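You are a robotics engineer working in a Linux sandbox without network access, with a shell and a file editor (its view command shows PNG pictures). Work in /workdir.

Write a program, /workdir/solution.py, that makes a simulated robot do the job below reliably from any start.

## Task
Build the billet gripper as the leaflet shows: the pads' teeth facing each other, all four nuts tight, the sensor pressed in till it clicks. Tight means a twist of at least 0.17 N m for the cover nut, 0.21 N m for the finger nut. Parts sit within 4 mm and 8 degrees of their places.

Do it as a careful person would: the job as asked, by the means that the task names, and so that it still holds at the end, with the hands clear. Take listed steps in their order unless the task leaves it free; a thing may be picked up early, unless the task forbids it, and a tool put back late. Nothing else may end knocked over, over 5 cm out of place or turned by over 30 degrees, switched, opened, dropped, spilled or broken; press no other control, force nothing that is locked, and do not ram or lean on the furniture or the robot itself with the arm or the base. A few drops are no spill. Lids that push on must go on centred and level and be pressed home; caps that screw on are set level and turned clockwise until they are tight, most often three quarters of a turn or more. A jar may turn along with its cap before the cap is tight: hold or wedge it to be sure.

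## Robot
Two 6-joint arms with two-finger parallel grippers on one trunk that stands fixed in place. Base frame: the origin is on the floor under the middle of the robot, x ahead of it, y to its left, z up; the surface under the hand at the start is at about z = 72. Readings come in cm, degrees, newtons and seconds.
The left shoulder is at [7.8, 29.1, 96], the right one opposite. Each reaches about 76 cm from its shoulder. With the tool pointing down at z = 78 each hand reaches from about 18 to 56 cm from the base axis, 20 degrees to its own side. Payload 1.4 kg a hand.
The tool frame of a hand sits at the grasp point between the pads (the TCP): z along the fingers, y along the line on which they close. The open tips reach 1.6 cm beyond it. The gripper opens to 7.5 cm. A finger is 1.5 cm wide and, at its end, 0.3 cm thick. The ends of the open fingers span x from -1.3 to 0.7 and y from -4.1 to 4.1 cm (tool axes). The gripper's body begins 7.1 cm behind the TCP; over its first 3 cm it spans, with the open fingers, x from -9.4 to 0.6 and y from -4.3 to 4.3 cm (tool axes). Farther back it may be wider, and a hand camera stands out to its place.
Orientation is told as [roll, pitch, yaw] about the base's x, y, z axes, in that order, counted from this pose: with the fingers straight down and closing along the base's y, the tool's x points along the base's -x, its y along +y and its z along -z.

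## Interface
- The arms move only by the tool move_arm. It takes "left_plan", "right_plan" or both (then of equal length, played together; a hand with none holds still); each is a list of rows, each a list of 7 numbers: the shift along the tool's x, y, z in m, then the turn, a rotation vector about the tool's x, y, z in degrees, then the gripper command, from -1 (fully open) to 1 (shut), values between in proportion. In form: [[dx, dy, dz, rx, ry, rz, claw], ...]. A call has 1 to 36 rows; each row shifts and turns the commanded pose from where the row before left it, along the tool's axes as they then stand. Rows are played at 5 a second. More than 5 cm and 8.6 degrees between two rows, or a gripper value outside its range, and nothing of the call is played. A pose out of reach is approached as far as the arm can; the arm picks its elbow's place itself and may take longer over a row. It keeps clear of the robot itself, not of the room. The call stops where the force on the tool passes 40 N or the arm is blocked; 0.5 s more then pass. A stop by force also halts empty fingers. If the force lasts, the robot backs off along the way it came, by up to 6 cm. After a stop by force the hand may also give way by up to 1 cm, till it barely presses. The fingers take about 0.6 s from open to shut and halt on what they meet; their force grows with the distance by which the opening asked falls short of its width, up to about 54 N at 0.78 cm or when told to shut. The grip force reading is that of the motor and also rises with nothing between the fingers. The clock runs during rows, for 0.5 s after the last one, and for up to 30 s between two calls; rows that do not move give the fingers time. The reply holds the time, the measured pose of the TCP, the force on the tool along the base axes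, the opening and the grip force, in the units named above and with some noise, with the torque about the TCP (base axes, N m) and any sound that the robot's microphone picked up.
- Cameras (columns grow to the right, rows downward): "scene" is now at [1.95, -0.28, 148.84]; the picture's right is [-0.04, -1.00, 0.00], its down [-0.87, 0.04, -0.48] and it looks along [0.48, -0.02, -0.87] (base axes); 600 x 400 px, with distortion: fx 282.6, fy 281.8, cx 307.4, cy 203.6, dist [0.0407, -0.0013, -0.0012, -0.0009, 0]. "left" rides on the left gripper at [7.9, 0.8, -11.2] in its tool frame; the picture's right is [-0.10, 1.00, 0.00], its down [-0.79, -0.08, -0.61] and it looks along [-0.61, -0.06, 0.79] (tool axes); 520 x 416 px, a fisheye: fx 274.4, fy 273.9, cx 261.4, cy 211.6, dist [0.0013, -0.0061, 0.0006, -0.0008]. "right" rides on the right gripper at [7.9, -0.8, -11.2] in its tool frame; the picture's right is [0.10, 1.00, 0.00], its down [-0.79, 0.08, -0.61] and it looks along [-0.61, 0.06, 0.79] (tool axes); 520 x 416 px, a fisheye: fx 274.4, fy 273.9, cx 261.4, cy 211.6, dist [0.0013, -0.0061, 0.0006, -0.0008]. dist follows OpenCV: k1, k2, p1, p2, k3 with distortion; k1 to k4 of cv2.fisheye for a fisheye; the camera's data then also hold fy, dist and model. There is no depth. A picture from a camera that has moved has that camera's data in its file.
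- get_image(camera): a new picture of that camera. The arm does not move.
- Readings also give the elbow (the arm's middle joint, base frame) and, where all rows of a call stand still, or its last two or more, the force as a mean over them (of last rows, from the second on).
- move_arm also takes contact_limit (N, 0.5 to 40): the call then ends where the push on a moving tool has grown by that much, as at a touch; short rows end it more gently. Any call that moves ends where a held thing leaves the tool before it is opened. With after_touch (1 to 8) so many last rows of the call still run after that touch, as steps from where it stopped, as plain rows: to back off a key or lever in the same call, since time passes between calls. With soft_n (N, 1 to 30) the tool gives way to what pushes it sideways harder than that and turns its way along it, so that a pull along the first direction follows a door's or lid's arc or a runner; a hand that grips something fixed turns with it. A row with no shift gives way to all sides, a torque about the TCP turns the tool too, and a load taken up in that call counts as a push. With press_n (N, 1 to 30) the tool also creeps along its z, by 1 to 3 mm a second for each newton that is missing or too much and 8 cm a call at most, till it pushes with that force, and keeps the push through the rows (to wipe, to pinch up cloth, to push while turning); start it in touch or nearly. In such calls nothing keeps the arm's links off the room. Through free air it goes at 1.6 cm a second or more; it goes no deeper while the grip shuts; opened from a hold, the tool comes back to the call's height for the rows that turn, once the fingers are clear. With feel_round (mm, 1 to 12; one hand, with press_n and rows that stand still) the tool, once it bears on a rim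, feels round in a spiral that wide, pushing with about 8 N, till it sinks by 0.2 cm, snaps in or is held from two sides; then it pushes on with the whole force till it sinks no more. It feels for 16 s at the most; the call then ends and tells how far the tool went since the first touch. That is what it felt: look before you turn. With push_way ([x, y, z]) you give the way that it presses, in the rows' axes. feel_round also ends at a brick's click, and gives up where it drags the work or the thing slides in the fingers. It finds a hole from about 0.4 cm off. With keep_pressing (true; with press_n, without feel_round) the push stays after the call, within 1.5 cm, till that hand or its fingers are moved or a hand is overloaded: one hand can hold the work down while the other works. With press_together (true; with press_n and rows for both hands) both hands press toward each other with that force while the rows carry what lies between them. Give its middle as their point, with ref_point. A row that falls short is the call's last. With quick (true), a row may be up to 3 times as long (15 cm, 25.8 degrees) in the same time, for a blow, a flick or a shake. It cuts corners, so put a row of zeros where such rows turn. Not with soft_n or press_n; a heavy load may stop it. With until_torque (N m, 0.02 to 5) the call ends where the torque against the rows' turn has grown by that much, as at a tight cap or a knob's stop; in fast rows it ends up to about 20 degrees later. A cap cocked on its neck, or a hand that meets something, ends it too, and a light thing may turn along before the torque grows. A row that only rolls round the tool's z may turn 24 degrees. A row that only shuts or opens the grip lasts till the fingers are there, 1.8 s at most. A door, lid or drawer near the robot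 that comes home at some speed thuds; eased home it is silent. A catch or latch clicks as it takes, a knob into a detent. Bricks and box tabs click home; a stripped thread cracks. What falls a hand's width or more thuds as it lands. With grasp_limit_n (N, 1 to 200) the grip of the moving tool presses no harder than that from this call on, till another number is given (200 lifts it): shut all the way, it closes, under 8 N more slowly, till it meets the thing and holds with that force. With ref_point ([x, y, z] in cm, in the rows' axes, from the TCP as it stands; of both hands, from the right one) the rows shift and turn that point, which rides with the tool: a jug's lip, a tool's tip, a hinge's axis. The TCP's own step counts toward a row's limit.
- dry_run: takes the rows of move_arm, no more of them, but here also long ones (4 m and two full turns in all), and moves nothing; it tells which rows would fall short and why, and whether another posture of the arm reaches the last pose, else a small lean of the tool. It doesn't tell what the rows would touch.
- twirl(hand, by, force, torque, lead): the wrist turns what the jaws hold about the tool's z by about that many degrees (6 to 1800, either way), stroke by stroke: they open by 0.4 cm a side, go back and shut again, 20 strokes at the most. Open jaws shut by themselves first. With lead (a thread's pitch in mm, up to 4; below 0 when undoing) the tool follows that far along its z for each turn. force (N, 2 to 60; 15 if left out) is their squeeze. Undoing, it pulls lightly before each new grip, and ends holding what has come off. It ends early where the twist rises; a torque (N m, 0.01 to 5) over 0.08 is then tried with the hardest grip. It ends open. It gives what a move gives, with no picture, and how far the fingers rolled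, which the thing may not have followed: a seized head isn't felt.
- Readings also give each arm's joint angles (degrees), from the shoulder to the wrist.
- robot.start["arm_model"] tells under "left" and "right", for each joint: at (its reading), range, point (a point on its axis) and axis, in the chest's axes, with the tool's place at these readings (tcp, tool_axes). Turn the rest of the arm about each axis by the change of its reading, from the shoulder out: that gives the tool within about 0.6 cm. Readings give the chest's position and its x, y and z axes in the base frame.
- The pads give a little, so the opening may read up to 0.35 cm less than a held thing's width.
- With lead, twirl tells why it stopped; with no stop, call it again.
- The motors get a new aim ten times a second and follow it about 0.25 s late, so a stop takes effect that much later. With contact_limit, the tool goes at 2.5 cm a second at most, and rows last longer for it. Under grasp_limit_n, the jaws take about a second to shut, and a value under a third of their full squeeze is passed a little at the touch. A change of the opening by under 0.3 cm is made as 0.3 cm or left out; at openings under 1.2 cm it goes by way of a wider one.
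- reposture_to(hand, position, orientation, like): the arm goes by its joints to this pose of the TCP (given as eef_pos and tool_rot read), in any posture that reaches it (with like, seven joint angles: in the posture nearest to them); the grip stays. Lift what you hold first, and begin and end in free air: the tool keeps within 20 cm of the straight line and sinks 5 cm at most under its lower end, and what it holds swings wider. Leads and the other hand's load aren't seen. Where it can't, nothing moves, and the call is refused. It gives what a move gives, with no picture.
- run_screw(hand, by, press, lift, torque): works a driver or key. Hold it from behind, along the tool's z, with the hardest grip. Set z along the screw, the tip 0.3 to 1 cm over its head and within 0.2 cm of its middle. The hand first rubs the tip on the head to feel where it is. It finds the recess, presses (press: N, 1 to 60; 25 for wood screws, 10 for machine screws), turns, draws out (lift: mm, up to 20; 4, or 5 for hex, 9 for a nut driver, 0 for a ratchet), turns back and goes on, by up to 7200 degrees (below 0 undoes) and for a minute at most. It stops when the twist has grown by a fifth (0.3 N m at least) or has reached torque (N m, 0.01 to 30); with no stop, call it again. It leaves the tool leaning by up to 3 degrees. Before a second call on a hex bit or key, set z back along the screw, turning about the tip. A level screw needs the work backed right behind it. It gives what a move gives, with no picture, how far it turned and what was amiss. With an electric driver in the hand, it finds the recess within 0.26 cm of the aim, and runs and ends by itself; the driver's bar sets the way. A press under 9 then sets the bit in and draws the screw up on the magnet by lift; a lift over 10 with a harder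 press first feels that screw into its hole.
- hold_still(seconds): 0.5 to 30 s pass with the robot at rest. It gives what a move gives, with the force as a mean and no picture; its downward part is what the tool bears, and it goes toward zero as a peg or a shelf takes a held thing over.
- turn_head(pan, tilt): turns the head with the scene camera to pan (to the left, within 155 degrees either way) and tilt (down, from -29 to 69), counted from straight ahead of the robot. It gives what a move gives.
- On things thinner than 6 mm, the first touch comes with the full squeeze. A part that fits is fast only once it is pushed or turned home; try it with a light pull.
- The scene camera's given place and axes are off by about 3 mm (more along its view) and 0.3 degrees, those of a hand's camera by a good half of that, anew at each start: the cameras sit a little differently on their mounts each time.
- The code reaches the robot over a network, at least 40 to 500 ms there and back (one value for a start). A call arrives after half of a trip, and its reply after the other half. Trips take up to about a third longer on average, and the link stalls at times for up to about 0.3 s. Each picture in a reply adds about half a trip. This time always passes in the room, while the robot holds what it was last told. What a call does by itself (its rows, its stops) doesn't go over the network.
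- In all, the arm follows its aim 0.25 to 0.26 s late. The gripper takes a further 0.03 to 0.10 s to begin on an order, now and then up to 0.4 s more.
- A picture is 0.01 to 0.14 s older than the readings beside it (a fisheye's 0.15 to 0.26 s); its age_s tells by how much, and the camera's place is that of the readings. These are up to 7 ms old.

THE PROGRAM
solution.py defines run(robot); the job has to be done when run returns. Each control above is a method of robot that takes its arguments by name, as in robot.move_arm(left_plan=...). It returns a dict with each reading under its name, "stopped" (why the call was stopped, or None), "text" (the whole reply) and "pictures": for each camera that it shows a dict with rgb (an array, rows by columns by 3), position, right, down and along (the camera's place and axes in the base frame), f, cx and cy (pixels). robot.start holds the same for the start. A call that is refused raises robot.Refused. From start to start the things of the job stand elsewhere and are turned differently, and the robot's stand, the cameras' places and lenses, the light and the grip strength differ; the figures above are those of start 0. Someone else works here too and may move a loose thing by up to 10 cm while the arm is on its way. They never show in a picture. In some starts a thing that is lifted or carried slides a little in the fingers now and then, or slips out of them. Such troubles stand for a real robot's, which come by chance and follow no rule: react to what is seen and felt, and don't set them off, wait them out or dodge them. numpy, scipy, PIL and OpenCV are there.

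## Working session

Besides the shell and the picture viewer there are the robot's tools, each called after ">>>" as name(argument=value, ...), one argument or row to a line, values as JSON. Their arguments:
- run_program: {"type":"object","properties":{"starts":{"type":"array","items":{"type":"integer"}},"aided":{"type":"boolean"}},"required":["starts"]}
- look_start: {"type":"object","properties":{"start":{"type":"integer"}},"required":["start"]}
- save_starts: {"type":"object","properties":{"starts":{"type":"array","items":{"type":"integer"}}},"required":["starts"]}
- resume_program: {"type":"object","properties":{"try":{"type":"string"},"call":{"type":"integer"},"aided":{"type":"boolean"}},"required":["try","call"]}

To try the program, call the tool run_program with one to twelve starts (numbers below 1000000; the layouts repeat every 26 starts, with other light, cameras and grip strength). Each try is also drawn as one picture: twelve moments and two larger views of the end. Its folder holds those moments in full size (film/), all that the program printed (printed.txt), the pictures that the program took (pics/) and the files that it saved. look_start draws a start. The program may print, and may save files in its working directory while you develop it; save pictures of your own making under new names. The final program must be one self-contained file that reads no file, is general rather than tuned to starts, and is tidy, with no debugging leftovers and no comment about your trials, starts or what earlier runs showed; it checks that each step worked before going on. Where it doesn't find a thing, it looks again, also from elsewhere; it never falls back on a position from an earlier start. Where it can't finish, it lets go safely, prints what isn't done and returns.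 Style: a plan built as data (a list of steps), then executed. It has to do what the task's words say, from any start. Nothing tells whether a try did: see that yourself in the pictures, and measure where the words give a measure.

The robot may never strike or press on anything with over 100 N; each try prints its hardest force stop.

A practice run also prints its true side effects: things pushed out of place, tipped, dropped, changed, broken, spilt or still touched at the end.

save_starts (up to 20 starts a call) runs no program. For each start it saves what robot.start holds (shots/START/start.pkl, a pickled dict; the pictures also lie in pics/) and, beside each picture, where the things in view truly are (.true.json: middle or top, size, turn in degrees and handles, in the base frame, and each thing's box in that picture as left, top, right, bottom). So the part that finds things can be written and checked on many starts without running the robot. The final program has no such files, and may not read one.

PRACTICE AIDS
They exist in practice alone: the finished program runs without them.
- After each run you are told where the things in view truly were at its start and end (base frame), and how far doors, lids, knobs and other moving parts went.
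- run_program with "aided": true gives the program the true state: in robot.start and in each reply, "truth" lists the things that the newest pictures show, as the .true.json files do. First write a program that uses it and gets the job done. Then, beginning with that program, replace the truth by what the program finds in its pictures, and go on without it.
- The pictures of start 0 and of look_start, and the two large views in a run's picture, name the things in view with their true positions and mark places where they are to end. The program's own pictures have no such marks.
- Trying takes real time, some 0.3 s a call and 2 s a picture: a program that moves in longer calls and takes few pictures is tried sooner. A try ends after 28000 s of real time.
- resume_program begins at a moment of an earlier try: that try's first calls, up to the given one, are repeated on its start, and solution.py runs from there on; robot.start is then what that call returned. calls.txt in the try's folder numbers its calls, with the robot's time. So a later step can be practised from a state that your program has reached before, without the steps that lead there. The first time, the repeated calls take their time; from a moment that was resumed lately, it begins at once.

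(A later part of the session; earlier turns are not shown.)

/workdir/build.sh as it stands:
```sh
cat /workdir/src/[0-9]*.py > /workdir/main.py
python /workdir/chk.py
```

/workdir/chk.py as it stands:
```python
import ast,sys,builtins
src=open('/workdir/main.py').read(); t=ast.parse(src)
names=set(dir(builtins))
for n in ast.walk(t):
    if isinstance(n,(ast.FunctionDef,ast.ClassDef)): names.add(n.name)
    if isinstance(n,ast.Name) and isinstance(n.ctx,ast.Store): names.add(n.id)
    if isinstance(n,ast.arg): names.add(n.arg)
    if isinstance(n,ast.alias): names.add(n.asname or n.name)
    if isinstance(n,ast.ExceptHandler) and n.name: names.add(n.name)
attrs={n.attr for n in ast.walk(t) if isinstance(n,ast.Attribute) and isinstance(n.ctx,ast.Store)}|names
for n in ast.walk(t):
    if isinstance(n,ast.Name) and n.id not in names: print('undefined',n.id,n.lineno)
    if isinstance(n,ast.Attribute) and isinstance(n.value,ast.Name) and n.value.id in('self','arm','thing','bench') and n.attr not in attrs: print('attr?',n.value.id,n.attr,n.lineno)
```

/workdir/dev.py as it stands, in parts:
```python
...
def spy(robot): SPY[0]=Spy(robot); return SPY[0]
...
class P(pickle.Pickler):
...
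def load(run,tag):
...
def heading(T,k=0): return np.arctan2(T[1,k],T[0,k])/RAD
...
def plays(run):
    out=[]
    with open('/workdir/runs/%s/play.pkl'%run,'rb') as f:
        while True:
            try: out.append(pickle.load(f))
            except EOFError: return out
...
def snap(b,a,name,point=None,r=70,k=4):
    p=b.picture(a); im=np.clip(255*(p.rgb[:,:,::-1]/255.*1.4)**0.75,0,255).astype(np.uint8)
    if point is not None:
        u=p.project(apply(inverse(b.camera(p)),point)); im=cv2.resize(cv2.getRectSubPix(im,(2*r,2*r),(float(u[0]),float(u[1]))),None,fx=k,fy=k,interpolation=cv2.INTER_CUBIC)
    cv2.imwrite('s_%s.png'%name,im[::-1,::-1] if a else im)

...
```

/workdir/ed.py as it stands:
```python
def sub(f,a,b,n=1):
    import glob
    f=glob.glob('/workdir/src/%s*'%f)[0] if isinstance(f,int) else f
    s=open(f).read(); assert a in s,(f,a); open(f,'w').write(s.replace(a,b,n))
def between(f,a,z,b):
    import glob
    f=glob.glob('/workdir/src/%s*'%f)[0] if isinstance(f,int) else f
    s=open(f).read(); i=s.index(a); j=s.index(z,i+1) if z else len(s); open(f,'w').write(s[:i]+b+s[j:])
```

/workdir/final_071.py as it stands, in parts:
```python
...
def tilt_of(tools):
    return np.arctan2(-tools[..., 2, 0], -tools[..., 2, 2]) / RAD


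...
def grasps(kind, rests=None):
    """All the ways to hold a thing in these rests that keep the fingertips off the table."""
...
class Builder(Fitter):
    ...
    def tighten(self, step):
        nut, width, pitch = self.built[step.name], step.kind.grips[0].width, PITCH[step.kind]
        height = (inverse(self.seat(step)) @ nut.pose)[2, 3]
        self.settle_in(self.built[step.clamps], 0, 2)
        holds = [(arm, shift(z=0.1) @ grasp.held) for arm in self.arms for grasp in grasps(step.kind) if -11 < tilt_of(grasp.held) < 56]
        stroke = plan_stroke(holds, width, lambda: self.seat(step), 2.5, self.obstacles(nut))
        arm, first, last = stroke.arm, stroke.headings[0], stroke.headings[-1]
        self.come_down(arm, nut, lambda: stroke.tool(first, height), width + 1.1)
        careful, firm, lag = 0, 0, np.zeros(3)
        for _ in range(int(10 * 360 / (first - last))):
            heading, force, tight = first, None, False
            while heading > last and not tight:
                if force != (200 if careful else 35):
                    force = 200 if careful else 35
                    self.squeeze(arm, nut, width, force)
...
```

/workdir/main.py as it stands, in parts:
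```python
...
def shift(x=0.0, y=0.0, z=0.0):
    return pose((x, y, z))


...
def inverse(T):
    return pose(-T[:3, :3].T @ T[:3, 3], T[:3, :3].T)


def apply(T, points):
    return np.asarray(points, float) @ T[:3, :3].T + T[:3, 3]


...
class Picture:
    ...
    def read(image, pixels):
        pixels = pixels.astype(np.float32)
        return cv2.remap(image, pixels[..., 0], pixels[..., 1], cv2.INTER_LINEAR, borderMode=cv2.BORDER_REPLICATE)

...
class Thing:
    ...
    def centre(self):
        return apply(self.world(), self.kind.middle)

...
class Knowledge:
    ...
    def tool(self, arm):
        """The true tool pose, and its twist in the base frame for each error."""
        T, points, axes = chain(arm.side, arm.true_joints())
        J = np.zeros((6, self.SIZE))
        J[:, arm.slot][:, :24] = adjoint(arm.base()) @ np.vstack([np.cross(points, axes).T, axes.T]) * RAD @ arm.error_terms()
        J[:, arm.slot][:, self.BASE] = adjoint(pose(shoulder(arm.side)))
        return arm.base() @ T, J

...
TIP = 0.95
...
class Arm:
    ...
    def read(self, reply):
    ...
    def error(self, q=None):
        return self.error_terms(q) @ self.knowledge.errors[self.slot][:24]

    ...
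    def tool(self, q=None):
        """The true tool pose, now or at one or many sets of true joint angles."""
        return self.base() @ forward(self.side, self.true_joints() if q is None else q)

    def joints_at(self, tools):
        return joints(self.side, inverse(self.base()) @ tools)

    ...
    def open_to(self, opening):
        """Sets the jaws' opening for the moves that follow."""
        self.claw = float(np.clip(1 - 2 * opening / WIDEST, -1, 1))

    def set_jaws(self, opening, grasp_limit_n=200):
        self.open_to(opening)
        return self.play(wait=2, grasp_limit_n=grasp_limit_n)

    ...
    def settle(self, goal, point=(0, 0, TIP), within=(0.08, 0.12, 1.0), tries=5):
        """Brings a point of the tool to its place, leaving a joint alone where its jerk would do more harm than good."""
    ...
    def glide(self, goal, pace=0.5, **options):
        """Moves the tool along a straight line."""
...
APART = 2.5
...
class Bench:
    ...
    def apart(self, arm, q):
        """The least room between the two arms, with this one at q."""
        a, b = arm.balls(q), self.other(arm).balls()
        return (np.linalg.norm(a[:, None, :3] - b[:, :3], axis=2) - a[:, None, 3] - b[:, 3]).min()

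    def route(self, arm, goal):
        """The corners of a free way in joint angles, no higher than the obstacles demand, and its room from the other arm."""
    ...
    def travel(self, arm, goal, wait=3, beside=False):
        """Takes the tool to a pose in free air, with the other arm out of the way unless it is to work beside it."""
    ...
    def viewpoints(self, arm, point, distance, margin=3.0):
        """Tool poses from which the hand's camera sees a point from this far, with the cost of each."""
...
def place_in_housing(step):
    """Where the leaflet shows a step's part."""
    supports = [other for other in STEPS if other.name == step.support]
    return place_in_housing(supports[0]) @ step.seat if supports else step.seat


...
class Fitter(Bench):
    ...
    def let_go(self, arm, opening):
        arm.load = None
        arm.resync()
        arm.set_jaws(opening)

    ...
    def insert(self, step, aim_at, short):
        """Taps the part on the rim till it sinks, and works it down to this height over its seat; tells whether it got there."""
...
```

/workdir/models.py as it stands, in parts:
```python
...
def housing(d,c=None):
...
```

```bash
cd /workdir && cat src/4_state.py; grep -n "def grasps" -A22 src/5_plan.py
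```

```text
# ---------------------------------------------------------------- what is known

class Thing:
    """One thing. While a hand holds it, its pose is counted in that hand's tool frame."""

    def __init__(self, kind, T, slot):
        self.kind, self.pose, self.slot, self.missed = kind, T, slot, []
        self.holder, self.fitted, self.verified, self.score, self.step = None, False, False, 1.0, None

    def world(self):
        return self.pose if self.holder is None else self.holder.tool() @ self.pose

    def centre(self):
        return apply(self.world(), self.kind.middle)

    def credit(self):
        """How well it matched when last seen; a close look counts for more."""
        return self.score + 0.06 * self.verified


class Knowledge:
    """A Kalman filter over the errors of the arms and cameras and the poses of the things."""

    # Per arm: joint offsets, sag under load, backlash, errors that pass with the posture, camera mount, arm mount.
    OFFSET, SAG, PLAY, PASSING, MOUNT, BASE = (slice(k, k + 6) for k in range(0, 36, 6))
    ARM_MEANS = np.array([[0] * 6, [0, 0.045, 0.025, 0.28, 0.42, 0.1], [-0.17, 0, 0, 0, 0, 0], [0] * 6, [0] * 6,
                          [0, 0.06, -0.19, 0.001, -0.01, 0]])
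    ARM_SIGMAS = np.array([[0.2, 0.3, 0.25, 0.4, 0.3, 2], [0, 0.02, 0.02, 0.1, 0.12, 0.05],
                           [0.05, 0.02, 0.02, 0.03, 0.03, 0.03], [0.085, 0.045, 0.055, 0.08, 0.095, 0.06],
                           [0.13, 0.13, 0.3, 0.003, 0.003, 0.003], [0.2, 0.2, 0.12, 0.002, 0.004, 0]])
    # An offset of the wrist or the elbow comes with other offsets, and a shift of the arm, that make up for it at the tips.
    LINKED = np.array([[0, 0.2, -0.28, 2.6, 0, 0, 0.94, 0.05, -0.18], [0.52, 0, 0, 0, 1.6, 0, 0, -0.15, 0],
                       [0, -0.14, 0.4, 0, 0, 0, 0.2, -0.08, 0.04]])
    HEAD = slice(72, 78)
    SIZE = 78 + 6 * 24

    def __init__(self):
        self.errors, self.doubt, self.things, self.arms = np.zeros(self.SIZE), np.zeros((self.SIZE, self.SIZE)), [], []
        self.head_moved()

    def add_arm(self, arm):
        """Makes room for an arm's errors; gives their slot."""
        slot, mirror, linked = slice(36 * len(self.arms), 36 * len(self.arms) + 36), np.ones(36), np.zeros((3, 36))
        mirror[self.BASE] = 1, arm.side, 1, arm.side, 1, 1
        linked[:, self.OFFSET], linked[:, self.BASE][:, :3] = self.LINKED[:, :6], self.LINKED[:, 6:]
        self.errors[slot] = mirror * self.ARM_MEANS.ravel()
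        self.doubt[slot, slot] = np.diag(self.ARM_SIGMAS.ravel() ** 2) + (mirror * linked).T @ (mirror * linked)
        self.arms.append(arm)
        return slot

    def redefine(self, slot, J, noise):
        """From now on the slot's error is J times the old errors, plus noise."""
        rows = J @ self.doubt
        self.doubt[slot], self.doubt[:, slot] = rows, rows.T
        self.doubt[slot, slot] = rows @ J.T + noise

    def pick(self, slot, factor=np.eye(6)):
        J = np.zeros((6, self.SIZE))
        J[:, slot] = factor
        return J

    def head_moved(self):
        self.errors[self.HEAD] = 0
        self.redefine(self.HEAD, np.zeros((6, self.SIZE)), spread(0.3, 0.3, 0.5, 0.3, 0.3, 0.3))

    def passing(self, arm):
        return slice(arm.slot.start + self.PASSING.start, arm.slot.start + self.PASSING.stop)

    def arm_moved(self, arm, change):
        slot, kept = self.passing(arm), np.exp(-np.abs(change) / [1, 15, 15, 15, 15, 15] - np.abs(change).sum() / 90)
        self.errors[slot] *= kept
        self.redefine(slot, self.pick(slot, np.diag(kept)), np.diag((1 - kept ** 2) * self.ARM_SIGMAS[3] ** 2))

    def distrust(self, arm, factor):
        """In this posture the arm is farther off than usual."""
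        self.doubt[self.passing(arm), self.passing(arm)] += np.diag((factor * self.ARM_SIGMAS[3]) ** 2)

    def tool(self, arm):
        """The true tool pose, and its twist in the base frame for each error."""
        T, points, axes = chain(arm.side, arm.true_joints())
        J = np.zeros((6, self.SIZE))
        J[:, arm.slot][:, :24] = adjoint(arm.base()) @ np.vstack([np.cross(points, axes).T, axes.T]) * RAD @ arm.error_terms()
        J[:, arm.slot][:, self.BASE] = adjoint(pose(shoulder(arm.side)))
        return arm.base() @ T, J

    def camera(self, arm, picture):
        if arm is None:
            T = picture.told @ twist(self.errors[self.HEAD])
            return T, self.pick(self.HEAD, adjoint(T))
        T, J = self.tool(arm)
        T = T @ arm.mount @ twist(self.errors[arm.slot][self.MOUNT])
        J[:, arm.slot][:, self.MOUNT] = adjoint(T)
        return T, J

    def frame(self, thing):
        T, J = (np.eye(4), 0) if thing.holder is None else self.tool(thing.holder)
        T = T @ thing.pose
        return T, J + self.pick(thing.slot, adjoint(T))

    def add(self, kind, T):
        used = {thing.slot.start for thing in self.things}
        start = next(k for k in range(self.HEAD.stop, self.SIZE, 6) if k not in used)
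        self.things.append(Thing(kind, T, slice(start, start + 6)))
        return self.things[-1]

    def lay(self, thing, T, noise, support=None):
        """The thing stands at T, give or take the noise in level axes, on the same table as the support."""
        thing.holder, thing.pose = None, T
        level = adjoint(inverse(T) @ pose(apply(T, thing.kind.nose if thing.fitted else thing.kind.middle)))
        J = np.zeros((6, self.SIZE))
        if support is not None:
            J = adjoint(inverse(T)) @ self.frame(support)[1] if thing.fitted \
                else self.pick(support.slot, level @ np.diag([0, 0, 1, 0, 0, 0]))
        self.redefine(thing.slot, J, level @ noise @ level.T)

    def hold(self, thing, arm, meant, held, noise):
        """The jaws, meant to stand at a pose, have centred and squared the thing; in their plane it has stayed put."""
        (tool, tool_J), tips, kept = self.tool(arm), shift(z=TIP), np.array([1, 0, 1, 0, 1, 0])
        J = kept[:, None] * adjoint(inverse(tool @ tips)) @ (self.frame(thing)[1] - tool_J)
        off = twist(kept * untwist(inverse(tool @ tips) @ meant @ tips))
        thing.holder, thing.pose = arm, tips @ off @ inverse(held @ tips)
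        about = adjoint(inverse(thing.pose) @ tips)
        self.redefine(thing.slot, about @ J, about @ noise @ about.T)

    def loosen(self, thing, noise, *riders):
        """A thing may have moved, with what rides on it: about the fingertips if it is held, else about its middle."""
        pivot = shift(z=TIP) if thing.holder else thing.pose @ pose(thing.kind.middle)
        J = sum(self.pick(moved.slot, adjoint(inverse(moved.pose) @ pivot).T) for moved in (thing, *riders))
        self.doubt += J.T @ noise @ J

    def expect_fingertips(self, arm):
        camera = arm.mount @ twist(self.errors[arm.slot][self.MOUNT])
        H = np.zeros((6, self.SIZE))
        H[:, arm.slot][:, self.MOUNT] = -adjoint(camera)
        return inverse(camera), H, H @ self.doubt @ H.T + spread(0.06, 0.04, 0.06, 0.4, 0.4, 0.4)

    def expect(self, arm, picture, thing):
        """Where the camera should see the thing, how that hangs on the errors, and how sure it is."""
        camera, camera_J = self.camera(arm, picture)
        T, J = self.frame(thing)
        H = adjoint(inverse(T)) @ (J - camera_J)
        seen = inverse(camera) @ T
        middle = apply(seen, thing.kind.middle)
        bias = spread(*[2e-4 * np.linalg.norm(middle)] * 3, *[1.5 / thing.kind.size.max()] * 3)
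        bias[:3, :3] += np.outer(middle, middle) * (0.1 / thing.kind.size.max() ** 1.15 + 0.02 * (thing.kind.size[1] < 4)) ** 2
        about = adjoint(inverse(seen) @ pose(middle))
        return seen, H, H @ self.doubt @ H.T + about @ bias @ about.T

    def learn(self, expected, H, doubt, fit):
        gain = self.doubt @ H.T @ np.linalg.inv(doubt)
        change = gain @ untwist(inverse(expected) @ fit.pose)
        self.doubt -= gain @ (doubt - np.linalg.inv(np.linalg.inv(doubt) + fit.told)) @ gain.T
        self.doubt = (self.doubt + self.doubt.T) / 2
        self.errors[:self.HEAD.stop] += change[:self.HEAD.stop]
        for thing in self.things:
            thing.pose = thing.pose @ twist(change[thing.slot])


# ---------------------------------------------------------------- arms

TIP = 0.95
WIDEST = 7.5


def read_pose(place, angles):
    return pose(place, Rotation.from_euler('xyz', angles, degrees=True).as_matrix()) @ DOWN


class Arm:
    """One arm. It keeps track of the commanded joints, since the soft joints rest off their command."""

    def __init__(self, robot, name, knowledge):
        self.robot, self.name, self.side, self.knowledge = robot, name, SIDES[name], knowledge
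        self.slot = knowledge.add_arm(self)
        self.q, self.load, self.claw, self.mount, self.width, self.barred = None, None, -1.0, None, 0.0, []
        self.backlash, self.rest = np.zeros(6), aim((22, 54 * self.side, 99), 55 * self.side, 0)
        self.read(robot.start)
        self.command = self.q

    def note(self, reply):
        for arm in self.knowledge.arms:
            arm.read(reply)

    def read(self, reply):
        self.reply = reply
        self.told = read_pose(reply[self.name + '_eef_pos'], reply[self.name + '_tool_rot'])
        q = joints(self.side, self.told)
        if not np.isfinite(q).all():
            q = np.delete(np.array(reply[self.name + '_joint angles'], float), 2)
        if self.q is not None:
            change = q - self.q
            self.knowledge.arm_moved(self, change)
            self.backlash = np.where(np.abs(change) > 3, 0.4 * np.sign(change), np.clip(self.backlash + change / 0.2, -1, 1))
        self.q, self.opening = q, reply[self.name + '_opening']

    def error_terms(self, q=None):
        """How the joints' errors follow from the filter's, as the arm stands or at rest in another posture."""
        lag = self.command - self.q if q is None else np.zeros(6)
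        load = gravity_load(self.side, self.q if q is None else q) - STIFFNESS * lag
        play = 0.35 * np.tanh(lag / 0.2) + 0.65 * self.backlash * (q is None)
        return np.hstack([np.eye(6), np.diag(load), np.diag(play), np.eye(6)])

    def error(self, q=None):
        return self.error_terms(q) @ self.knowledge.errors[self.slot][:24]

    def true_joints(self):
        return self.q + self.error()

    def base(self):
        """The motion that takes the arm from its nominal mount to its true one."""
        return pose(shoulder(self.side)) @ twist(self.knowledge.errors[self.slot][Knowledge.BASE]) @ pose(-shoulder(self.side))

    def tool(self, q=None):
        """The true tool pose, now or at one or many sets of true joint angles."""
        return self.base() @ forward(self.side, self.true_joints() if q is None else q)

    def joints_at(self, tools):
        return joints(self.side, inverse(self.base()) @ tools)

    def out(self):
        return gap(self.tool(), self.rest)[0] > 5

    def reading_for(self, T):
        """The joint readings at which the tool truly has this pose."""
        q = self.joints_at(T)
        return q - self.error(q) if np.isfinite(q).all() else q

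    def room_at(self, tools):
        """Roughly how many degrees the joints are from a limit, from the robot's body or from a posture that failed."""
        q = self.joints_at(tools) - self.knowledge.errors[self.slot][Knowledge.OFFSET]
        distance = np.minimum(from_body(forward(self.side, q)) - 1.6, from_body(tools) - 0.6)
        return np.fmin.reduce([room(q), 1 + 4 * distance, *(np.abs(q - barred).max(-1) - 8 for barred in self.barred)])

    def bar(self, T):
        self.barred.append(self.reading_for(T))

    def resync(self):
        """Makes the command known again after the robot has changed it, by setting it to the reading."""
        asked = self.q
        try:
            self.note(self.robot.reposture_to(hand=self.name, position=list(self.reply[self.name + '_eef_pos']),
                                              orientation=list(self.reply[self.name + '_tool_rot'])))
            self.command = asked
        except self.robot.Refused:
            pass

    def rows(self, poses):
        return [[*map(float, untwist(inverse(a) @ b) / [100, 100, 100, RAD, RAD, RAD]), self.claw] for a, b in zip(poses, poses[1:])]

    def gets_past(self, corners):
        """Whether the robot would let this arm go through these true joint angles, for all the other arm."""
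        corners = np.array([self.command] + [q - self.error(q) for q in corners])
        along = np.r_[0, np.cumsum(np.abs(np.diff(corners, axis=0)) @ [3, 3, 2, 1, 1, 1] + 1)]
        way = np.array([np.interp(np.linspace(0, along[-1], 37), along, angles) for angles in corners.T]).T
        return 'other arm' not in self.robot.dry_run(**{self.name + '_plan': self.rows(forward(self.side, way))})['text']

    def play(self, *commands, pace=1.0, wait=0, **options):
        """Moves through joint commands in a straight line from each to the next; tells why it stopped, if it did."""
        poses = [forward(self.side, self.command)]
        for command in commands:
            command = np.clip(command, LOWEST, HIGHEST)
            change = command - self.command
            steps = 1
            while True:
                stretch = [forward(self.side, self.command + change * k / steps) for k in range(steps + 1)]
                worst = max(max(np.divide(gap(a, b), (4.5, 8.0))) for a, b in zip(stretch, stretch[1:])) / pace
                if worst <= 1:
                    break
                steps = int(steps * worst) + 1
            poses += stretch[1:]
            self.command, last = command, change / steps
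        if commands and wait > 1:
            poses[-1:-1] = [forward(self.side, self.command - last * k) for k in (0.45, 0.15)]
        poses += poses[-1:] * wait
        rows = self.rows(poses)
        for first in range(0, len(rows), 36):
            self.note(self.robot.move_arm(**{self.name + '_plan': rows[first:first + 36]}, **options))
            if self.reply['stopped']:
                why = self.reply['stopped']
                for arm in self.knowledge.arms:
                    arm.command = arm.q
                    arm.resync()
                return why
        return None

    def strain(self, q, force, point):
        """How far the joints give under a force, in N, on a point of the tool."""
        return jacobian(self.side, q, point)[:3].T @ force / (100 * RAD * STIFFNESS)

    def push(self, force, point=(0, 0, TIP)):
        """Leans with a point of the tool on what it touches."""
        self.play(self.q + self.trail(self.q, 0) + self.strain(self.q, force, point), pace=0.3, wait=2)

    def twist(self):
        """The clockwise torque about the vertical that the tool applies: from the joints' give and from the motors."""
        J = jacobian(self.side, self.q, (0, 0, TIP)) / RAD
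        J[:3] /= 100
        lag = self.command - self.q
        lag[3:] -= np.clip(lag, -FRICTION, FRICTION)[3:]
        noise, usual = np.diag((STIFFNESS * [0.3, 0.5, 0.8, 0.5, 0.3, 0.15]) ** 2), np.diag([9, 9, 9, 0.25, 0.25, 1])
        wrench = usual @ J @ np.linalg.solve(J.T @ usual @ J + noise, STIFFNESS * lag)
        return (self.reply[self.name + '_torque'][2] - wrench[5]) / 2

    def trail(self, q, way):
        """How far the command has to be ahead of the joints to move them one way or the other."""
        load = np.zeros(6)
        if self.load is not None:
            load = self.strain(q, -UP * self.load.kind.weight, apply(self.load.pose, self.load.kind.middle))
        return way * (FRICTION + GEAR_LOSS * np.abs(gravity_load(self.side, q) / STIFFNESS + load)) - load

    def follow(self, *readings, **options):
        """Moves the joints through these readings, taking up their friction before each leg."""
        commands, start = [self.command], self.q
        for goal in readings:
            way = np.clip((goal - start) / 0.3, -1, 1)
            taut = start + self.trail(start, way)
            if np.abs(taut - commands[-1]).max() > 0.35 and np.abs(goal - start).max() < 15:
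                commands.append(taut)
            commands.append(goal + self.trail(goal, way))
            start = goal
        return self.play(*commands[1:], **options)

    def open_to(self, opening):
        """Sets the jaws' opening for the moves that follow."""
        self.claw = float(np.clip(1 - 2 * opening / WIDEST, -1, 1))

    def set_jaws(self, opening, grasp_limit_n=200):
        self.open_to(opening)
        return self.play(wait=2, grasp_limit_n=grasp_limit_n)

    def miss(self, goal, point):
        """The shift of a point of the tool, and the turn, that are still needed to reach a tool pose."""
        tool = self.tool()
        return np.r_[apply(goal, point) - apply(tool, point), untwist(goal @ inverse(tool))[3:]]

    def nudge(self, change):
        """Turns some joints a little, and leaves the commands of the others as they are."""
        way = np.sign(change)
        lag = way * np.maximum(way * self.trail(self.q, 0.8 * way), way * (self.command - self.q))
        return self.play(np.where(way, self.q + change + lag, self.command), pace=0.4, wait=1)

    def settle(self, goal, point=(0, 0, TIP), within=(0.08, 0.12, 1.0), tries=5):
        """Brings a point of the tool to its place, leaving a joint alone where its jerk would do more harm than good."""
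        scale = np.array([within[0], within[0], within[1], *[within[2] * RAD] * 3])
        jerk = np.array([0.12, 0.15 + 0.25 * ramp(self.q[2], 75, 40), 0.2, 0.15, 0.12, 0.12])
        for _ in range(tries):
            miss = self.miss(goal, point) / scale
            J = jacobian(self.side, self.true_joints(), point) / scale[:, None]
            options = [(miss @ miss, np.zeros(6))]
            for used in ([3], [4], [3, 4], [3, 4, 5], [2, 3, 4], [1, 3, 4], [1, 3, 4, 5], [0, 1, 3, 4, 5], [1, 2, 3, 4, 5], range(6)):
                change = np.zeros(6)
                change[used] = np.linalg.lstsq(J[:, used], miss, rcond=None)[0]
                change *= np.linalg.norm(J * change, axis=0) > 0.4
                options.append((np.sum((miss - J @ change) ** 2) + np.sum((J * jerk * (change != 0)) ** 2), change))
            change = min(options, key=lambda option: option[0])[1]
            if np.abs(miss).max() < 1 or not change.any() or self.nudge(change):
                return

    def glide(self, goal, pace=0.5, **options):
        """Moves the tool along a straight line."""
        start = self.tool()
        way = np.r_[goal[:3, 3] - start[:3, 3], untwist(inverse(start) @ goal)[3:]]
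        steps = 1 + int(max(np.divide(gap(start, goal), (4.0, 7.0))) / pace)
        readings = [self.reading_for(pose(way[:3] * k) @ start @ twist(np.r_[0, 0, 0, way[3:] * k]))
                    for k in np.arange(1, steps + 1) / steps]
        if not np.isfinite(readings).all():
            raise Trouble('a straight move is out of reach')
        return self.follow(*readings, **options)

    def links(self, q=None):
        """Points along the arm from the shoulder to the fingertips."""
        tool, points, _ = chain(self.side, self.true_joints() if q is None else q)
        return apply(self.base(), np.vstack([points[1:5], apply(tool, [(-4.4, 0, -8), (0, 0, 0), (7.9, 0, -11.2)])]))

    def carried(self):
        """Points on what the hand holds, in the tool's frame."""
        return np.zeros((0, 3)) if self.load is None else apply(self.load.pose, self.load.kind.shape.points[::3])

    def lowest(self, tools):
        """The height of the lowest point of the hand and its load, for each tool pose."""
        return (tools[:, 2, :3] @ np.vstack([HULL, self.carried()]).T).min(1) + tools[:, 2, 3]

    def balls(self, q=None):
        """The arm, its hand and what that holds, as centres and radii."""
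        ends = np.c_[self.links(q), [6, 6, 5, 4.5, 6, 4.3, 3]]
        balls = np.linspace(ends[[0, 1, 2, 3, 4, 4]], ends[[1, 2, 3, 4, 5, 6]], 6).reshape(-1, 4)
        if self.load is None:
            return balls
        held = apply(self.tool(q) @ self.load.pose, self.load.kind.shape.points[::12])
        return np.vstack([balls, np.c_[held, np.full(len(held), 0.5)]])

    def shape(self):
        """The arm above the gripper, coarsely, in the base frame."""
        s, cube = Shape(), np.vstack([square(-1, 1, -1, 1, -1), square(-1, 1, -1, 1, 1)])
        ends = self.links()
        for a, b, half in ((0, 1, 5), (1, 2, 5), (2, 3, 4), (3, 4, 3.5), (4, 6, 2)):
            s.solid('dark', ends[a] + half * cube, ends[b] + half * cube)
        return s

69:def grasps(kind, rests=None):
70-    """All the ways to hold a thing in these rests that keep the fingertips off the table."""
71-    rests, options = rests or kind.rests[:1], []
72-    flips = (0,) if len(kind.spins) > 1 and all(rest[2, 2] > 0.99 for rest in rests) else (0, 180)
73-    for grip, flip, lean in product(kind.grips, flips, range(-180, 180, 5)):
74-        centred = pose(grip.point) @ turn('z', grip.across) @ turn('x', 90 * grip.endwise) @ aim((0, 0, 0), flip, lean) @ shift(z=-TIP)
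75-        span, lifts = (grip.width + 2.4 * np.sin(abs(grip.skew) * RAD)) / np.cos(grip.skew * RAD), []
76-        for rest in rests:
77-            if not level(rest @ centred):
78-                continue
79-            lifts.append(max(0.14 - apply(rest @ centred, HAND[:TIP_POINTS, :3])[:, 2].min(), 0))
80-            held, pivot = inverse(rest) @ shift(z=lifts[-1]) @ rest @ centred, inverse(rest) @ pose(apply(rest, grip.point))
81-            fingers = apply(held, HAND[:, :3] + np.outer(HAND[:, 3], (0, grip.width / 2 + 0.1, 0)))
82-            if lifts[-1] < 0.9 and lifts[-1] not in lifts[:-1] and not kind.shape.holds(fingers).any():
83-                options.append(Grasp(pivot @ turn('z', grip.skew) @ inverse(pivot) @ held, held, min(span, 5.9), grip))
84-    return options
85-
86-
87-def posture_cost(arm, tools, lift, stretch=2.0, ahead=0.0):
88-    """How awkward these tool poses are for an arm; infinite where they, or the poses above them, are out of reach.
89-    Close to the body, the pose above may lie so far ahead."""
90-    q = arm.joints_at(shift(z=lift) @ tools)
91-    left = np.minimum(arm.room_at(tools), np.max([arm.room_at(shift(x, 0, lift) @ tools) for x in {0, ahead}], 0))
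```

```bash
cd /workdir && cat > t39.py <<'E'
from dev import *
import sys
run=sys.argv[1]
for tag in sys.argv[2:]:
    b=load(run,tag); H=b.housing.pose; nut=b.built.get('right finger nut')
    print(tag,'housing',H[:3,3],heading(H))
    for n in ('left slider','right slider','left finger nut','right finger nut'):
        if n in b.built:
            t=b.built[n]; print('   ',n,t.centre(),'off',(inverse(H)@t.pose-place_in_housing(t.step))[:3,3])
    a=b.arms[1]; print('    tip',apply(a.tool(),(0,0,TIP)),'q',a.q, 'err',a.error())
E
python t39.py 072_start61 9 t1062 t1100 t1114 t1128 t1160; tail -32 runs/072_start61/printed.txt | cut -c1-250; ls runs/072_start61 | head -50 | tr '\n' ' '
```

```text
9 housing [55.83  4.14 71.83] 0.21502880574897015
    left slider [55.85  8.12 79.07] off [ 0.03  0.01 -0.06]
    right slider [55.83  0.16 79.06] off [-0.01  0.01 -0.07]
    left finger nut [55.86  8.11 81.6 ] off [ 0.04 -0.01 -0.02]
    tip [ 21.93 -53.77  98.01] q [-57.11  12.17  88.    78.33  90.42   0.79] err [ 0.09  0.52  0.28  1.33 -0.05 -2.92]
t1062 housing [55.75  4.12 71.84] 0.16292667684107834
    left slider [55.77  8.11 79.08] off [ 0.04  0.01 -0.06]
    right slider [55.69  0.02 79.03] off [-0.06 -0.11 -0.11]
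    left finger nut [55.78  8.09 81.61] off [ 0.04 -0.02 -0.03]
    right finger nut [55.68  0.02 81.94] off [-0.07 -0.12  0.3 ]
    tip [56.11 -1.24 83.19] q [ 21.62  57.01  57.2   38.7   50.51 -50.71] err [ 0.1   0.75  0.22  1.47  0.16 -2.82]
t1100 housing [55.74  4.12 71.84] 0.16202039283574948
    left slider [55.77  8.1  79.08] off [ 0.04  0.01 -0.06]
    right slider [55.69  0.03 79.04] off [-0.05 -0.11 -0.11]
    left finger nut [55.77  8.08 81.61] off [ 0.04 -0.02 -0.03]
    right finger nut [55.68  0.02 81.83] off [-0.07 -0.12  0.19]
    tip [55.76 -1.32 83.04] q [ 21.58  57.34  56.7   39.98  50.18 -50.83] err [ 0.1   0.77  0.19  1.52  0.12 -2.82]
t1114 housing [55.74  4.12 71.84] 0.1614711294057108
    left slider [55.76  8.1  79.08] off [ 0.04  0.01 -0.06]
    right slider [55.69  0.03 79.04] off [-0.05 -0.1  -0.1 ]
    left finger nut [55.77  8.08 81.62] off [ 0.04 -0.02 -0.03]
    right finger nut [55.76  0.08 81.99] off [ 0.02 -0.06  0.34]
    tip [55.81 -1.33 82.96] q [ 21.61  57.06  57.43  39.09  50.33 -50.6 ] err [ 0.08  0.78  0.2   1.52  0.16 -2.84]
t1128 housing [55.73  4.12 71.84] 0.16165201234827975
    left slider [55.76  8.1  79.08] off [ 0.04  0.01 -0.06]
    right slider [55.69  0.03 79.04] off [-0.05 -0.1  -0.1 ]
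    left finger nut [55.77  8.08 81.62] off [ 0.04 -0.02 -0.03]
    right finger nut [55.75  0.08 81.99] off [ 0.01 -0.06  0.35]
    tip [55.47 -1.18 83.12] q [ 21.72  57.45  56.21  40.85  49.71 -50.57] err [ 0.08  0.81  0.17  1.54  0.18 -2.85]
t1160 housing [55.73  4.11 71.84] 0.1593894757078372
    left slider [55.76  8.1  79.08] off [ 0.04  0.01 -0.06]
    right slider [55.68  0.03 79.04] off [-0.05 -0.09 -0.11]
    left finger nut [55.76  8.08 81.62] off [ 0.04 -0.02 -0.03]
    right finger nut [55.76  0.1  81.98] off [ 0.02 -0.03  0.33]
    tip [55.63 -1.   82.41] q [ 22.15  57.31  58.05  38.19  51.26 -50.74] err [ 0.16  0.76  0.2   1.51  0.01 -2.83]
Trouble: the jaws miss the right finger nut.
Trouble: the jaws miss the right finger nut.
Trouble: the jaws miss the right finger nut.
Trouble: the jaws miss the right finger nut.
Trouble: the jaws miss the right finger nut.
Trouble: the jaws miss the right finger nut.
Not done: right finger nut, left pad, right pad, sensor (gave up after 6 tries).
OFF: left slider [-0.1 -7.8  0.1]; right slider [-0.1  0.2  0.1]; right finger nut [-0.1  0.2  0.3]; left pad [-11.6  -8.3  -8.1]; right pad [-11.6  -1.1  -8.1]; sensor [ -1.2 -16.1  -5.9] | cpu 137 real 1282 MB 252
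calls.txt film film.png follow.pkl log.txt m meas.pkl pics play.pkl printed.txt solution.py state_0.pkl state_1.pkl state_2.pkl state_3.pkl state_4.pkl state_5.pkl state_6.pkl state_7.pkl state_8.pkl state_9.pkl state_t1062.pkl state_t1100.pkl state_t1114.pkl state_t1128.pkl state_t1144.pkl state_t1160.pkl 
```

```bash
cd /workdir && cat devsol.py; grep -n "def viewpoints" -A22 src/6_look.py; grep -n "def travel" -A40 src/6_look.py; grep -n "def look" -A22 src/6_look.py; cat runs/071_start61/printed.txt | head -30 | cut -c1-200
```

```text
import sys; sys.path.insert(0,"/workdir")
from dev import *
def run(robot): full(robot)
359:    def viewpoints(self, arm, point, distance, margin=3.0):
360-        """Tool poses from which the hand's camera sees a point from this far, with the cost of each."""
361-        ahead = (7.9 - 0.37 * distance, 0, 0.93 * distance - 11.2)
362-        tools = np.array([aim(point, heading, tilt) @ shift(*ahead @ -np.eye(3))
363-                          for heading in range(-180, 180, 10) for tilt in range(-30, 51, 10)])
364-        costs = posture_cost(arm, tools, 0)
365-        costs[self.obstacles().clearance(tools, WIDEST, margin) < margin] = np.inf
366-        return tools[np.isfinite(costs)], costs[np.isfinite(costs)]
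367-
368-    def calibrate(self, arm):
369-        """Looks at the housing from several sides, which teaches the filter the arm's errors."""
370-        point = apply(self.housing.pose, (0, 0, 4))
371-        tools, costs = (np.concatenate(parts) for parts in zip(*(self.viewpoints(arm, point, d, 4.0) for d in (22, 28, 34))))
372-        angles, chosen = arm.joints_at(tools), []
373-        for _ in range(min(7, len(tools))):
374-            novelty = np.min([np.linalg.norm((angles - angles[k]) * [1, 1, 1, 1, 1, 0.6], axis=1) for k in chosen] or [0 * costs], 0)
375-            distance = np.linalg.norm(tools[:, :3, 3] - point, axis=1)
376-            chosen.append(int(np.argmax(novelty - 6 * costs - 1.5 * distance)))
377-        seen = 0
378-        while chosen:
379-            k = chosen.pop(int(np.argmin([np.abs(angles[k] - arm.q).max() for k in chosen])) if seen else 0)
380-            if arm.room_at(tools[k]) < 1.5:
381-                continue
327:    def travel(self, arm, goal, wait=3, beside=False):
328-        """Takes the tool to a pose in free air, with the other arm out of the way unless it is to work beside it."""
329-        if not beside:
330-            self.park(self.other(arm))
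331-        for _ in range(2):
332-            corners, _ = self.route(arm, goal)
333-            if arm.load and not beside:
334-                corners = self.lowered(arm, corners)
335-            readings = [q - arm.error(q) for before, q in zip(corners, corners[1:]) if np.abs(q - before).max() > 0.05]
336-            why = arm.follow(*readings, pace=1.0 if arm.load is None else 0.6, wait=wait)
337-            if why:
338-                raise Trouble('the %s hand was stopped on its way: %s' % (arm.name, why))
339-            if np.abs(arm.command - arm.q - arm.trail(arm.q, 0)).max() < 4:
340-                return
341-            arm.resync()
342-            trace('lagged', gap(arm.tool(), goal))
343-            if gap(arm.tool(), goal)[0] < 1.5 or not wait:
344-                break
345-        if gap(arm.tool(), goal)[0] > 3:
346-            if not beside:
347-                arm.bar(goal)
348-            raise Trouble('the %s hand falls short of its goal' % arm.name)
349-
350-    def park(self, *arms):
351-        """Takes arms to their rests, the one with the freer way first."""
352-        arms = [arm for arm in arms if arm.out()]
353-        if len(arms) > 1:
354-            arms.sort(key=lambda arm: -self.route(arm, arm.rest)[1])
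355-        for arm in arms:
356-            self.travel(arm, arm.rest, wait=0, beside=True)
357-            arm.resync()
358-
359-    def viewpoints(self, arm, point, distance, margin=3.0):
360-        """Tool poses from which the hand's camera sees a point from this far, with the cost of each."""
361-        ahead = (7.9 - 0.37 * distance, 0, 0.93 * distance - 11.2)
362-        tools = np.array([aim(point, heading, tilt) @ shift(*ahead @ -np.eye(3))
363-                          for heading in range(-180, 180, 10) for tilt in range(-30, 51, 10)])
364-        costs = posture_cost(arm, tools, 0)
365-        costs[self.obstacles().clearance(tools, WIDEST, margin) < margin] = np.inf
366-        return tools[np.isfinite(costs)], costs[np.isfinite(costs)]
367-
120:    def look(self, arm, *things):
121-        """Takes a picture and measures the housing, where it is near, and these things in it."""
122-        picture = self.picture(arm)
123-        if np.linalg.norm(self.camera(picture)[:3, 3] - self.housing.centre()) < 38:
124-            self.measure(picture, self.housing)
125-        return picture, [self.measure(picture, thing) for thing in things]
126-
127-    def perched(self, picture, centre, radius, inside):
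128-        """The small parts that the picture shows lying on the fitted cover. From then on they count as blocking its view."""
129-        covers = [thing for thing in self.knowledge.things if thing.fitted and thing.kind is COVER]
130-        kinds = [kind for kind in PARTS if kind in self.upset and kind.size.max() < 6 and self.needed(kind)]
131-        if not (covers and kinds):
132-            return []
133-        corners, deck = apply(covers[0].pose, COVER.shape.corners()), np.zeros(EXTENT, np.uint8)
134-        fill(deck, cells(corners), 1)
135-        camera, height = self.camera(picture), corners[:, 2].max() + 0.1 - TABLE
136-        view = TopView(picture, shift(z=-height) @ camera, self.top, centre, radius)
137-        view.colours['table'] = view.seen
138-        finds = [find._replace(pose=shift(z=height) @ find.pose)
139-                 for find in view.find(kinds, inside & (deck > 0), kinds if picture.arm else ()) if find.score > 0.55]
140-        picture.screens += [(find, find.kind.shape, inverse(camera) @ find.pose, 0.2) for find in finds]
141-        return finds
142-
Done: piston.
Trouble: the left hand was stopped: stopped in row 7 (left hand): the held thing left the tool; the commanded pose is now the measured one.
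Done: left slider.
Done: right slider.
Done: cover.
Done: left cover nut.
Done: right cover nut.
Done: left finger.
Done: right finger.
Trouble: the left hand was stopped: stopped in row 19 (left hand): the held thing left the tool; the commanded pose is now the measured one.
Trouble: the left hand was stopped: stopped in row 19 (left hand): the held thing left the tool; the commanded pose is now the measured one.
Trouble: the left hand was stopped: stopped in row 8 (left hand): the held thing left the tool; the commanded pose is now the measured one.
Trouble: the left hand was stopped: stopped in row 7 (left hand): the held thing left the tool; the commanded pose is now the measured one.
Trouble: the jaws miss the left finger nut.
Trouble: the left hand was stopped: stopped in row 6 (left hand): the held thing left the tool; the commanded pose is now the measured one.
Not done: left finger nut, right finger nut, left pad, right pad, sensor (gave up after 6 tries).
```

```bash
cd /workdir && cat > solution.py <<'E'
import sys; sys.path.insert(0,"/workdir")
from dev import *
def run(robot):
    robot=spy(robot); b=load('072_start61','t1062')
    a,o=b.arms[1],b.arms[0]; P=[p for p in plays('072_start61') if p['c']==1061][-1]
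    a.read(robot.start); a.command=P['c1']; a.open_to(4.3); nut=b.built['right finger nut']; pt=nut.centre()
    print('tip',apply(a.tool(),(0,0,TIP)),'nut',pt)
    snap(b,a,'own',pt,60)
    tools,costs=(np.concatenate(p) for p in zip(*(b.viewpoints(o,pt,d) for d in (20,24,29))))
    rays=pt-(tools@o.mount)[:,:3,3]; d=np.linalg.norm(rays,axis=1)
    merit=10*np.abs(rays[:,0])/d-d/6-.3*costs
    for k in np.argsort(-merit)[:200]:
        if b.apart(o,o.joints_at(tools[k]))>APART+1 and b.route(o,tools[k])[1]>APART:
            b.travel(o,tools[k],beside=True); print('ray',rays[k]); break
    snap(b,o,'side0',pt,45,6); snap(b,None,'head',pt,30,8)
    start=a.tool()
    for k,dy in enumerate((0.0,0.3,0.6,0.9,1.2)):
        a.glide(shift(0,dy-.3,0)@start); a.glide(shift(0,dy,0)@start); a.settle(shift(0,dy,0)@start,within=(.1,.15,2),tries=3)
        t0=apply(a.tool(),(0,0,TIP)); 
        a.set_jaws(3.3); snap(b,o,'side%d'%(k+1),pt,45,6)
        a.set_jaws(0); print(dy,'tip',t0,'moved',apply(a.tool(),(0,0,TIP))-t0,a.opening,a.reply['right_gripper_force'],[t['centre'] for t in robot.truth if t['name']=='finger nut'])
        b.let_go(a,4.3)
E
```

```text
(no output)
```

>>> resume_program(
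  try="072_start61",
  call=1061,
  aided=true,
)

```text
start 61: the program ran to its end; ended at 1984 s after 51 calls; force stops 0; side effects: none; picture: runs/073_start61/film.png
truly, at the start (base frame, cm): wedge piston middle [46.3, 12.5, 75.4], turned -45.0 degrees; cover plate middle [50.4, 42.4, 72.5], turned 39.0 degrees; jaw slider middle [67.0, 10.4, 74.8], turned -88.0 degrees; gripper finger middle [65.9, 37.6, 72.8], turned 170.0 degrees; toothed pad middle [40.6, -12.5, 72.8], turned 139.0 degrees; jaw slider middle [67.2, -2.3, 74.8], turned -53.0 degrees; gripper finger middle [43.9, 22.7, 72.8], turned 33.0 degrees; toothed pad middle [36.6, -0.6, 72.8], turned -25.0 degrees; cover nut middle [37.4, -26.8, 72.7], turned -143.0 degrees; finger nut middle [45.6, -3.6, 72.7], turned 130.0 degrees; cover nut middle [40.5, 9.0, 72.7], turned -101.0 degrees; finger nut middle [58.4, -22.6, 72.7], turned 84.0 degrees; jaw sensor middle [50.6, -20.2, 72.8], turned 29.0 degrees; short billet middle [44.8, -52.5, 73.6], turned -87.0 degrees; short billet middle [44.8, -61.0, 73.6], turned -94.0 degrees; short billet middle [57.8, -52.5, 73.6], turned 88.0 degrees
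truly, at the end (base frame, cm): wedge piston middle [55.9, 4.1, 78.2], turned -49.0 degrees; cover plate middle [55.9, 4.1, 79.1], turned -90.0 degrees; gripper finger middle [51.8, 0.4, 80.3], turned -90.0 degrees; toothed pad middle [40.6, -12.5, 72.8], turned 139.0 degrees; jaw slider middle [55.8, 0.4, 79.4], turned -90.0 degrees; gripper finger middle [51.9, 8.1, 80.5], turned -92.0 degrees; toothed pad middle [36.6, -0.6, 72.8], turned -25.0 degrees; cover nut middle [55.8, -4.6, 80.3], turned -129.0 degrees; finger nut middle [55.8, 8.0, 81.9], turned 124.0 degrees; cover nut middle [55.8, 12.6, 80.3], turned -84.0 degrees; finger nut middle [55.8, 0.4, 82.2], turned -81.0 degrees; jaw sensor middle [50.6, -20.2, 72.8], turned 29.0 degrees; leaflet middle [83.2, -3.7, 85.3], turned -92.0 degrees
tip [55.68 -0.86 82.58] nut [55.68  0.02 81.94]
   #1064 dry_run: ['every row is in reach']
   #1065 dry_run: ['every row is in reach']
ray [27.6  -0.85 -9.16]
0.0 tip [55.65 -0.9  82.54] moved [-0.04 -0.09 -0.06] 2.74 56.9 [[55.8, 8.0, 81.9], [55.8, 0.3, 82.2]]
0.3 tip [55.81 -0.59 82.71] moved [0.26 0.02 0.91] 0.0 39.7 [[55.8, 8.0, 81.9], [55.8, 0.4, 82.2]]
0.6 tip [55.65 -0.35 82.76] moved [0.09 0.15 0.06] 2.99 56.6 [[55.8, 8.0, 81.9], [55.8, 0.4, 82.2]]
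0.9 tip [55.75 -0.02 82.63] moved [-0.03  0.04  0.03] 3.01 56.6 [[55.8, 8.0, 81.9], [55.8, 0.4, 82.2]]
1.2 tip [55.74  0.42 82.85] moved [0.07 0.08 0.16] 3.01 57.1 [[55.8, 8.0, 81.9], [55.8, 0.4, 82.2]]
```

```bash
cd /workdir && cp final_071.py solution.py && cat > e1.py <<'E'
from ed import *
sub(8,"""        holds = [(arm, shift(z=0.1) @ grasp.held) for arm in self.arms for grasp in grasps(step.kind) if -11 < tilt_of(grasp.held) < 56]
""","""        holds = [(arm, shift(z=0.1) @ grasp.held) for arm in self.arms for grasp in grasps(step.kind)
                 if grasp.grip is step.kind.grips[0] and -11 < tilt_of(grasp.held) < 56]
""")
E
python e1.py; sh build.sh; grep -n "== saved\|Trouble\|The hands\|carry \|stroke [lr]" runs/072_start70/log.txt | cut -c1-200 | sed 's/Grip(point=//; s/across=//; s/, cost.*endwise=False//'
```

```text
2:== saved 0 at call 43 time 89.7 real 58
4:#45 carry cover nut right 6.91 relay (0, 0, 1.05), 0, width=2.4) 55.0 55.0
7:#64 carry finger nut right 4.39 relay (0, 0, 1.05), 0, width=3.2) 25.0 25.0
10:#85 carry piston left 1.44 final (0, 0, 5.4), 0, width=1.1) 40.01 39.99
31:== saved 1 at call 124 time 220.5 real 152
34:#129 carry slider right 4.66 final (0, 0, 3.05), 90, width=2.74) 50.05 50.0
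48:== saved 2 at call 160 time 276.9 real 183
53:#166 carry slider right 2.61 final (0, 0, 3.05), 90, width=2.74) 39.98 40.0
75:== saved 3 at call 211 time 343.8 real 217
79:#216 carry cover left 16.52 final (0, 0, 1.2), 90, width=4.58) 45.02 45.0
95:== saved 4 at call 250 time 407.7 real 255
98:#255 carry cover nut left 0.31 final (0, 0, 1.05), 0, width=2.4) 35.0 34.99
102:Trouble: the left hand was stopped: stopped in row 6 (left hand): the held thing left the tool; the commanded pose is now the measured one.
103:== saved t268 at call 268 time 434.8 real 267
104:#277 carry cover nut left 0.31 final (0, 0, 1.05), 0, width=2.4) 35.0 34.99
128:#327 stroke left 45.0 30 -75 0.58
234:== saved 5 at call 507 time 827.0 real 488
237:#511 carry cover nut right 0.44 final (0, 0, 1.05), 0, width=2.4) 35.0 35.01
268:#560 stroke right 45.0 70 -30 0.57
377:== saved 6 at call 750 time 1220.7 real 695
380:#754 carry finger left 2.68 final (0, 3.96, 0.95), 90, width=2.78) 40.07 40.15
457:Trouble: the left finger does not go in.
458:== saved t1011 at call 1011 time 1540.3 real 904
465:#1037 carry finger left 13.04 relay (0, 3.96, 0.95), 90, width=2.78) 53.7 -35.0
467:#1043 carry finger left 3.69 final (0, 3.96, 0.95), 90, width=2.78) 40.06 40.12
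521:== saved 7 at call 1218 time 1835.0 real 1101
525:#1225 carry finger left 13.04 relay (0, 3.96, 0.95), 90, width=2.78) 53.69 -35.0
527:#1231 carry finger left 13.04 relay (0, 3.96, 0.95), 90, width=2.78) 53.69 -35.0
529:#1237 carry finger left 13.04 relay (0, 3.96, 0.95), 90, width=2.78) 53.7 -35.0
531:#1243 carry finger left 13.04 relay (0, 3.96, 0.95), 90, width=2.78) 53.7 -35.0
534:#1251 carry finger left 13.04 relay (0, 3.96, 0.95), 90, width=2.78) 53.7 -35.0
536:#1257 carry finger left 13.03 relay (0, 3.96, 0.95), 90, width=2.78) 53.69 -35.0
538:#1263 carry finger left 13.03 relay (0, 3.96, 0.95), 90, width=2.78) 53.69 -35.0
540:#1269 carry finger left 13.03 relay (0, 3.96, 0.95), 90, width=2.78) 53.69 -35.0
542:#1275 carry finger left 13.03 relay (0, 3.96, 0.95), 90, width=2.78) 53.69 -35.0
544:#1281 carry finger left 13.03 relay (0, 3.96, 0.95), 90, width=2.78) 53.67 -35.0
546:#1287 carry finger left 13.03 relay (0, 3.96, 0.95), 90, width=2.78) 53.69 -35.0
548:#1293 carry finger left 13.03 relay (0, 3.96, 0.95), 90, width=2.78) 53.69 -35.0
550:Trouble: the finger could not be picked up.
551:== saved t1295 at call 1295 time 2176.1 real 1495
552:#1305 carry finger left 13.03 relay (0, 3.96, 0.95), 90, width=2.78) 53.68 -35.0
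554:#1311 carry finger left 13.03 relay (0, 3.96, 0.95), 90, width=2.78) 53.68 -35.0
556:#1317 carry finger left 13.03 relay (0, 3.96, 0.95), 90, width=2.78) 53.68 -35.0
559:#1326 carry finger left 13.03 relay (0, 3.96, 0.95), 90, width=2.78) 53.69 -35.0
561:#1332 carry finger left 13.02 relay (0, 3.96, 0.95), 90, width=2.78) 53.68 -35.0
572:#1357 carry finger left 6.02 final (0, 3.96, 0.95), 90, width=2.78) -34.95 55.12
603:== saved 8 at call 1440 time 2487.0 real 1746
607:#1445 carry finger nut left 1.75 final (0, 0, 1.05), 0, width=3.2) 40.01 39.92
625:#1489 stroke left 40.0 10 -65 0.7
708:== saved 9 at call 1670 time 2874.1 real 1977
711:#1674 carry finger nut right 0.94 final (0, 0, 1.05), 0, width=3.2) 40.01 40.12
735:#1727 stroke right 50.0 65 -20 0.85
828:== saved 10 at call 1911 time 3290.3 real 2195
831:#1913 carry pad right 4.47 relay (0, 0, 1.0), 90, width=3.0) 30.01 30.0
834:#1937 carry pad left 0.35 final (0, 0, 1.0), 90, width=3.0) 25.0 24.89
859:== saved 11 at call 1996 time 3436.8 real 2290
862:#2000 carry pad right 0.47 final (0, 0, 1.0), 90, width=3.0) 25.0 24.91
882:== saved 12 at call 2036 time 3490.8 real 2326
886:#2041 carry sensor right 9.62 relay (0, 0, 3.3), 0, width=1.42) 21.01 21.0
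889:#2060 carry sensor right 6.14 final (0, 0, 3.3), 0, width=1.42) -29.01 64.96
919:== saved 13 at call 2119 time 3639.4 real 2426
922:The hands could not be put away: the right hand falls short of its goal.
```

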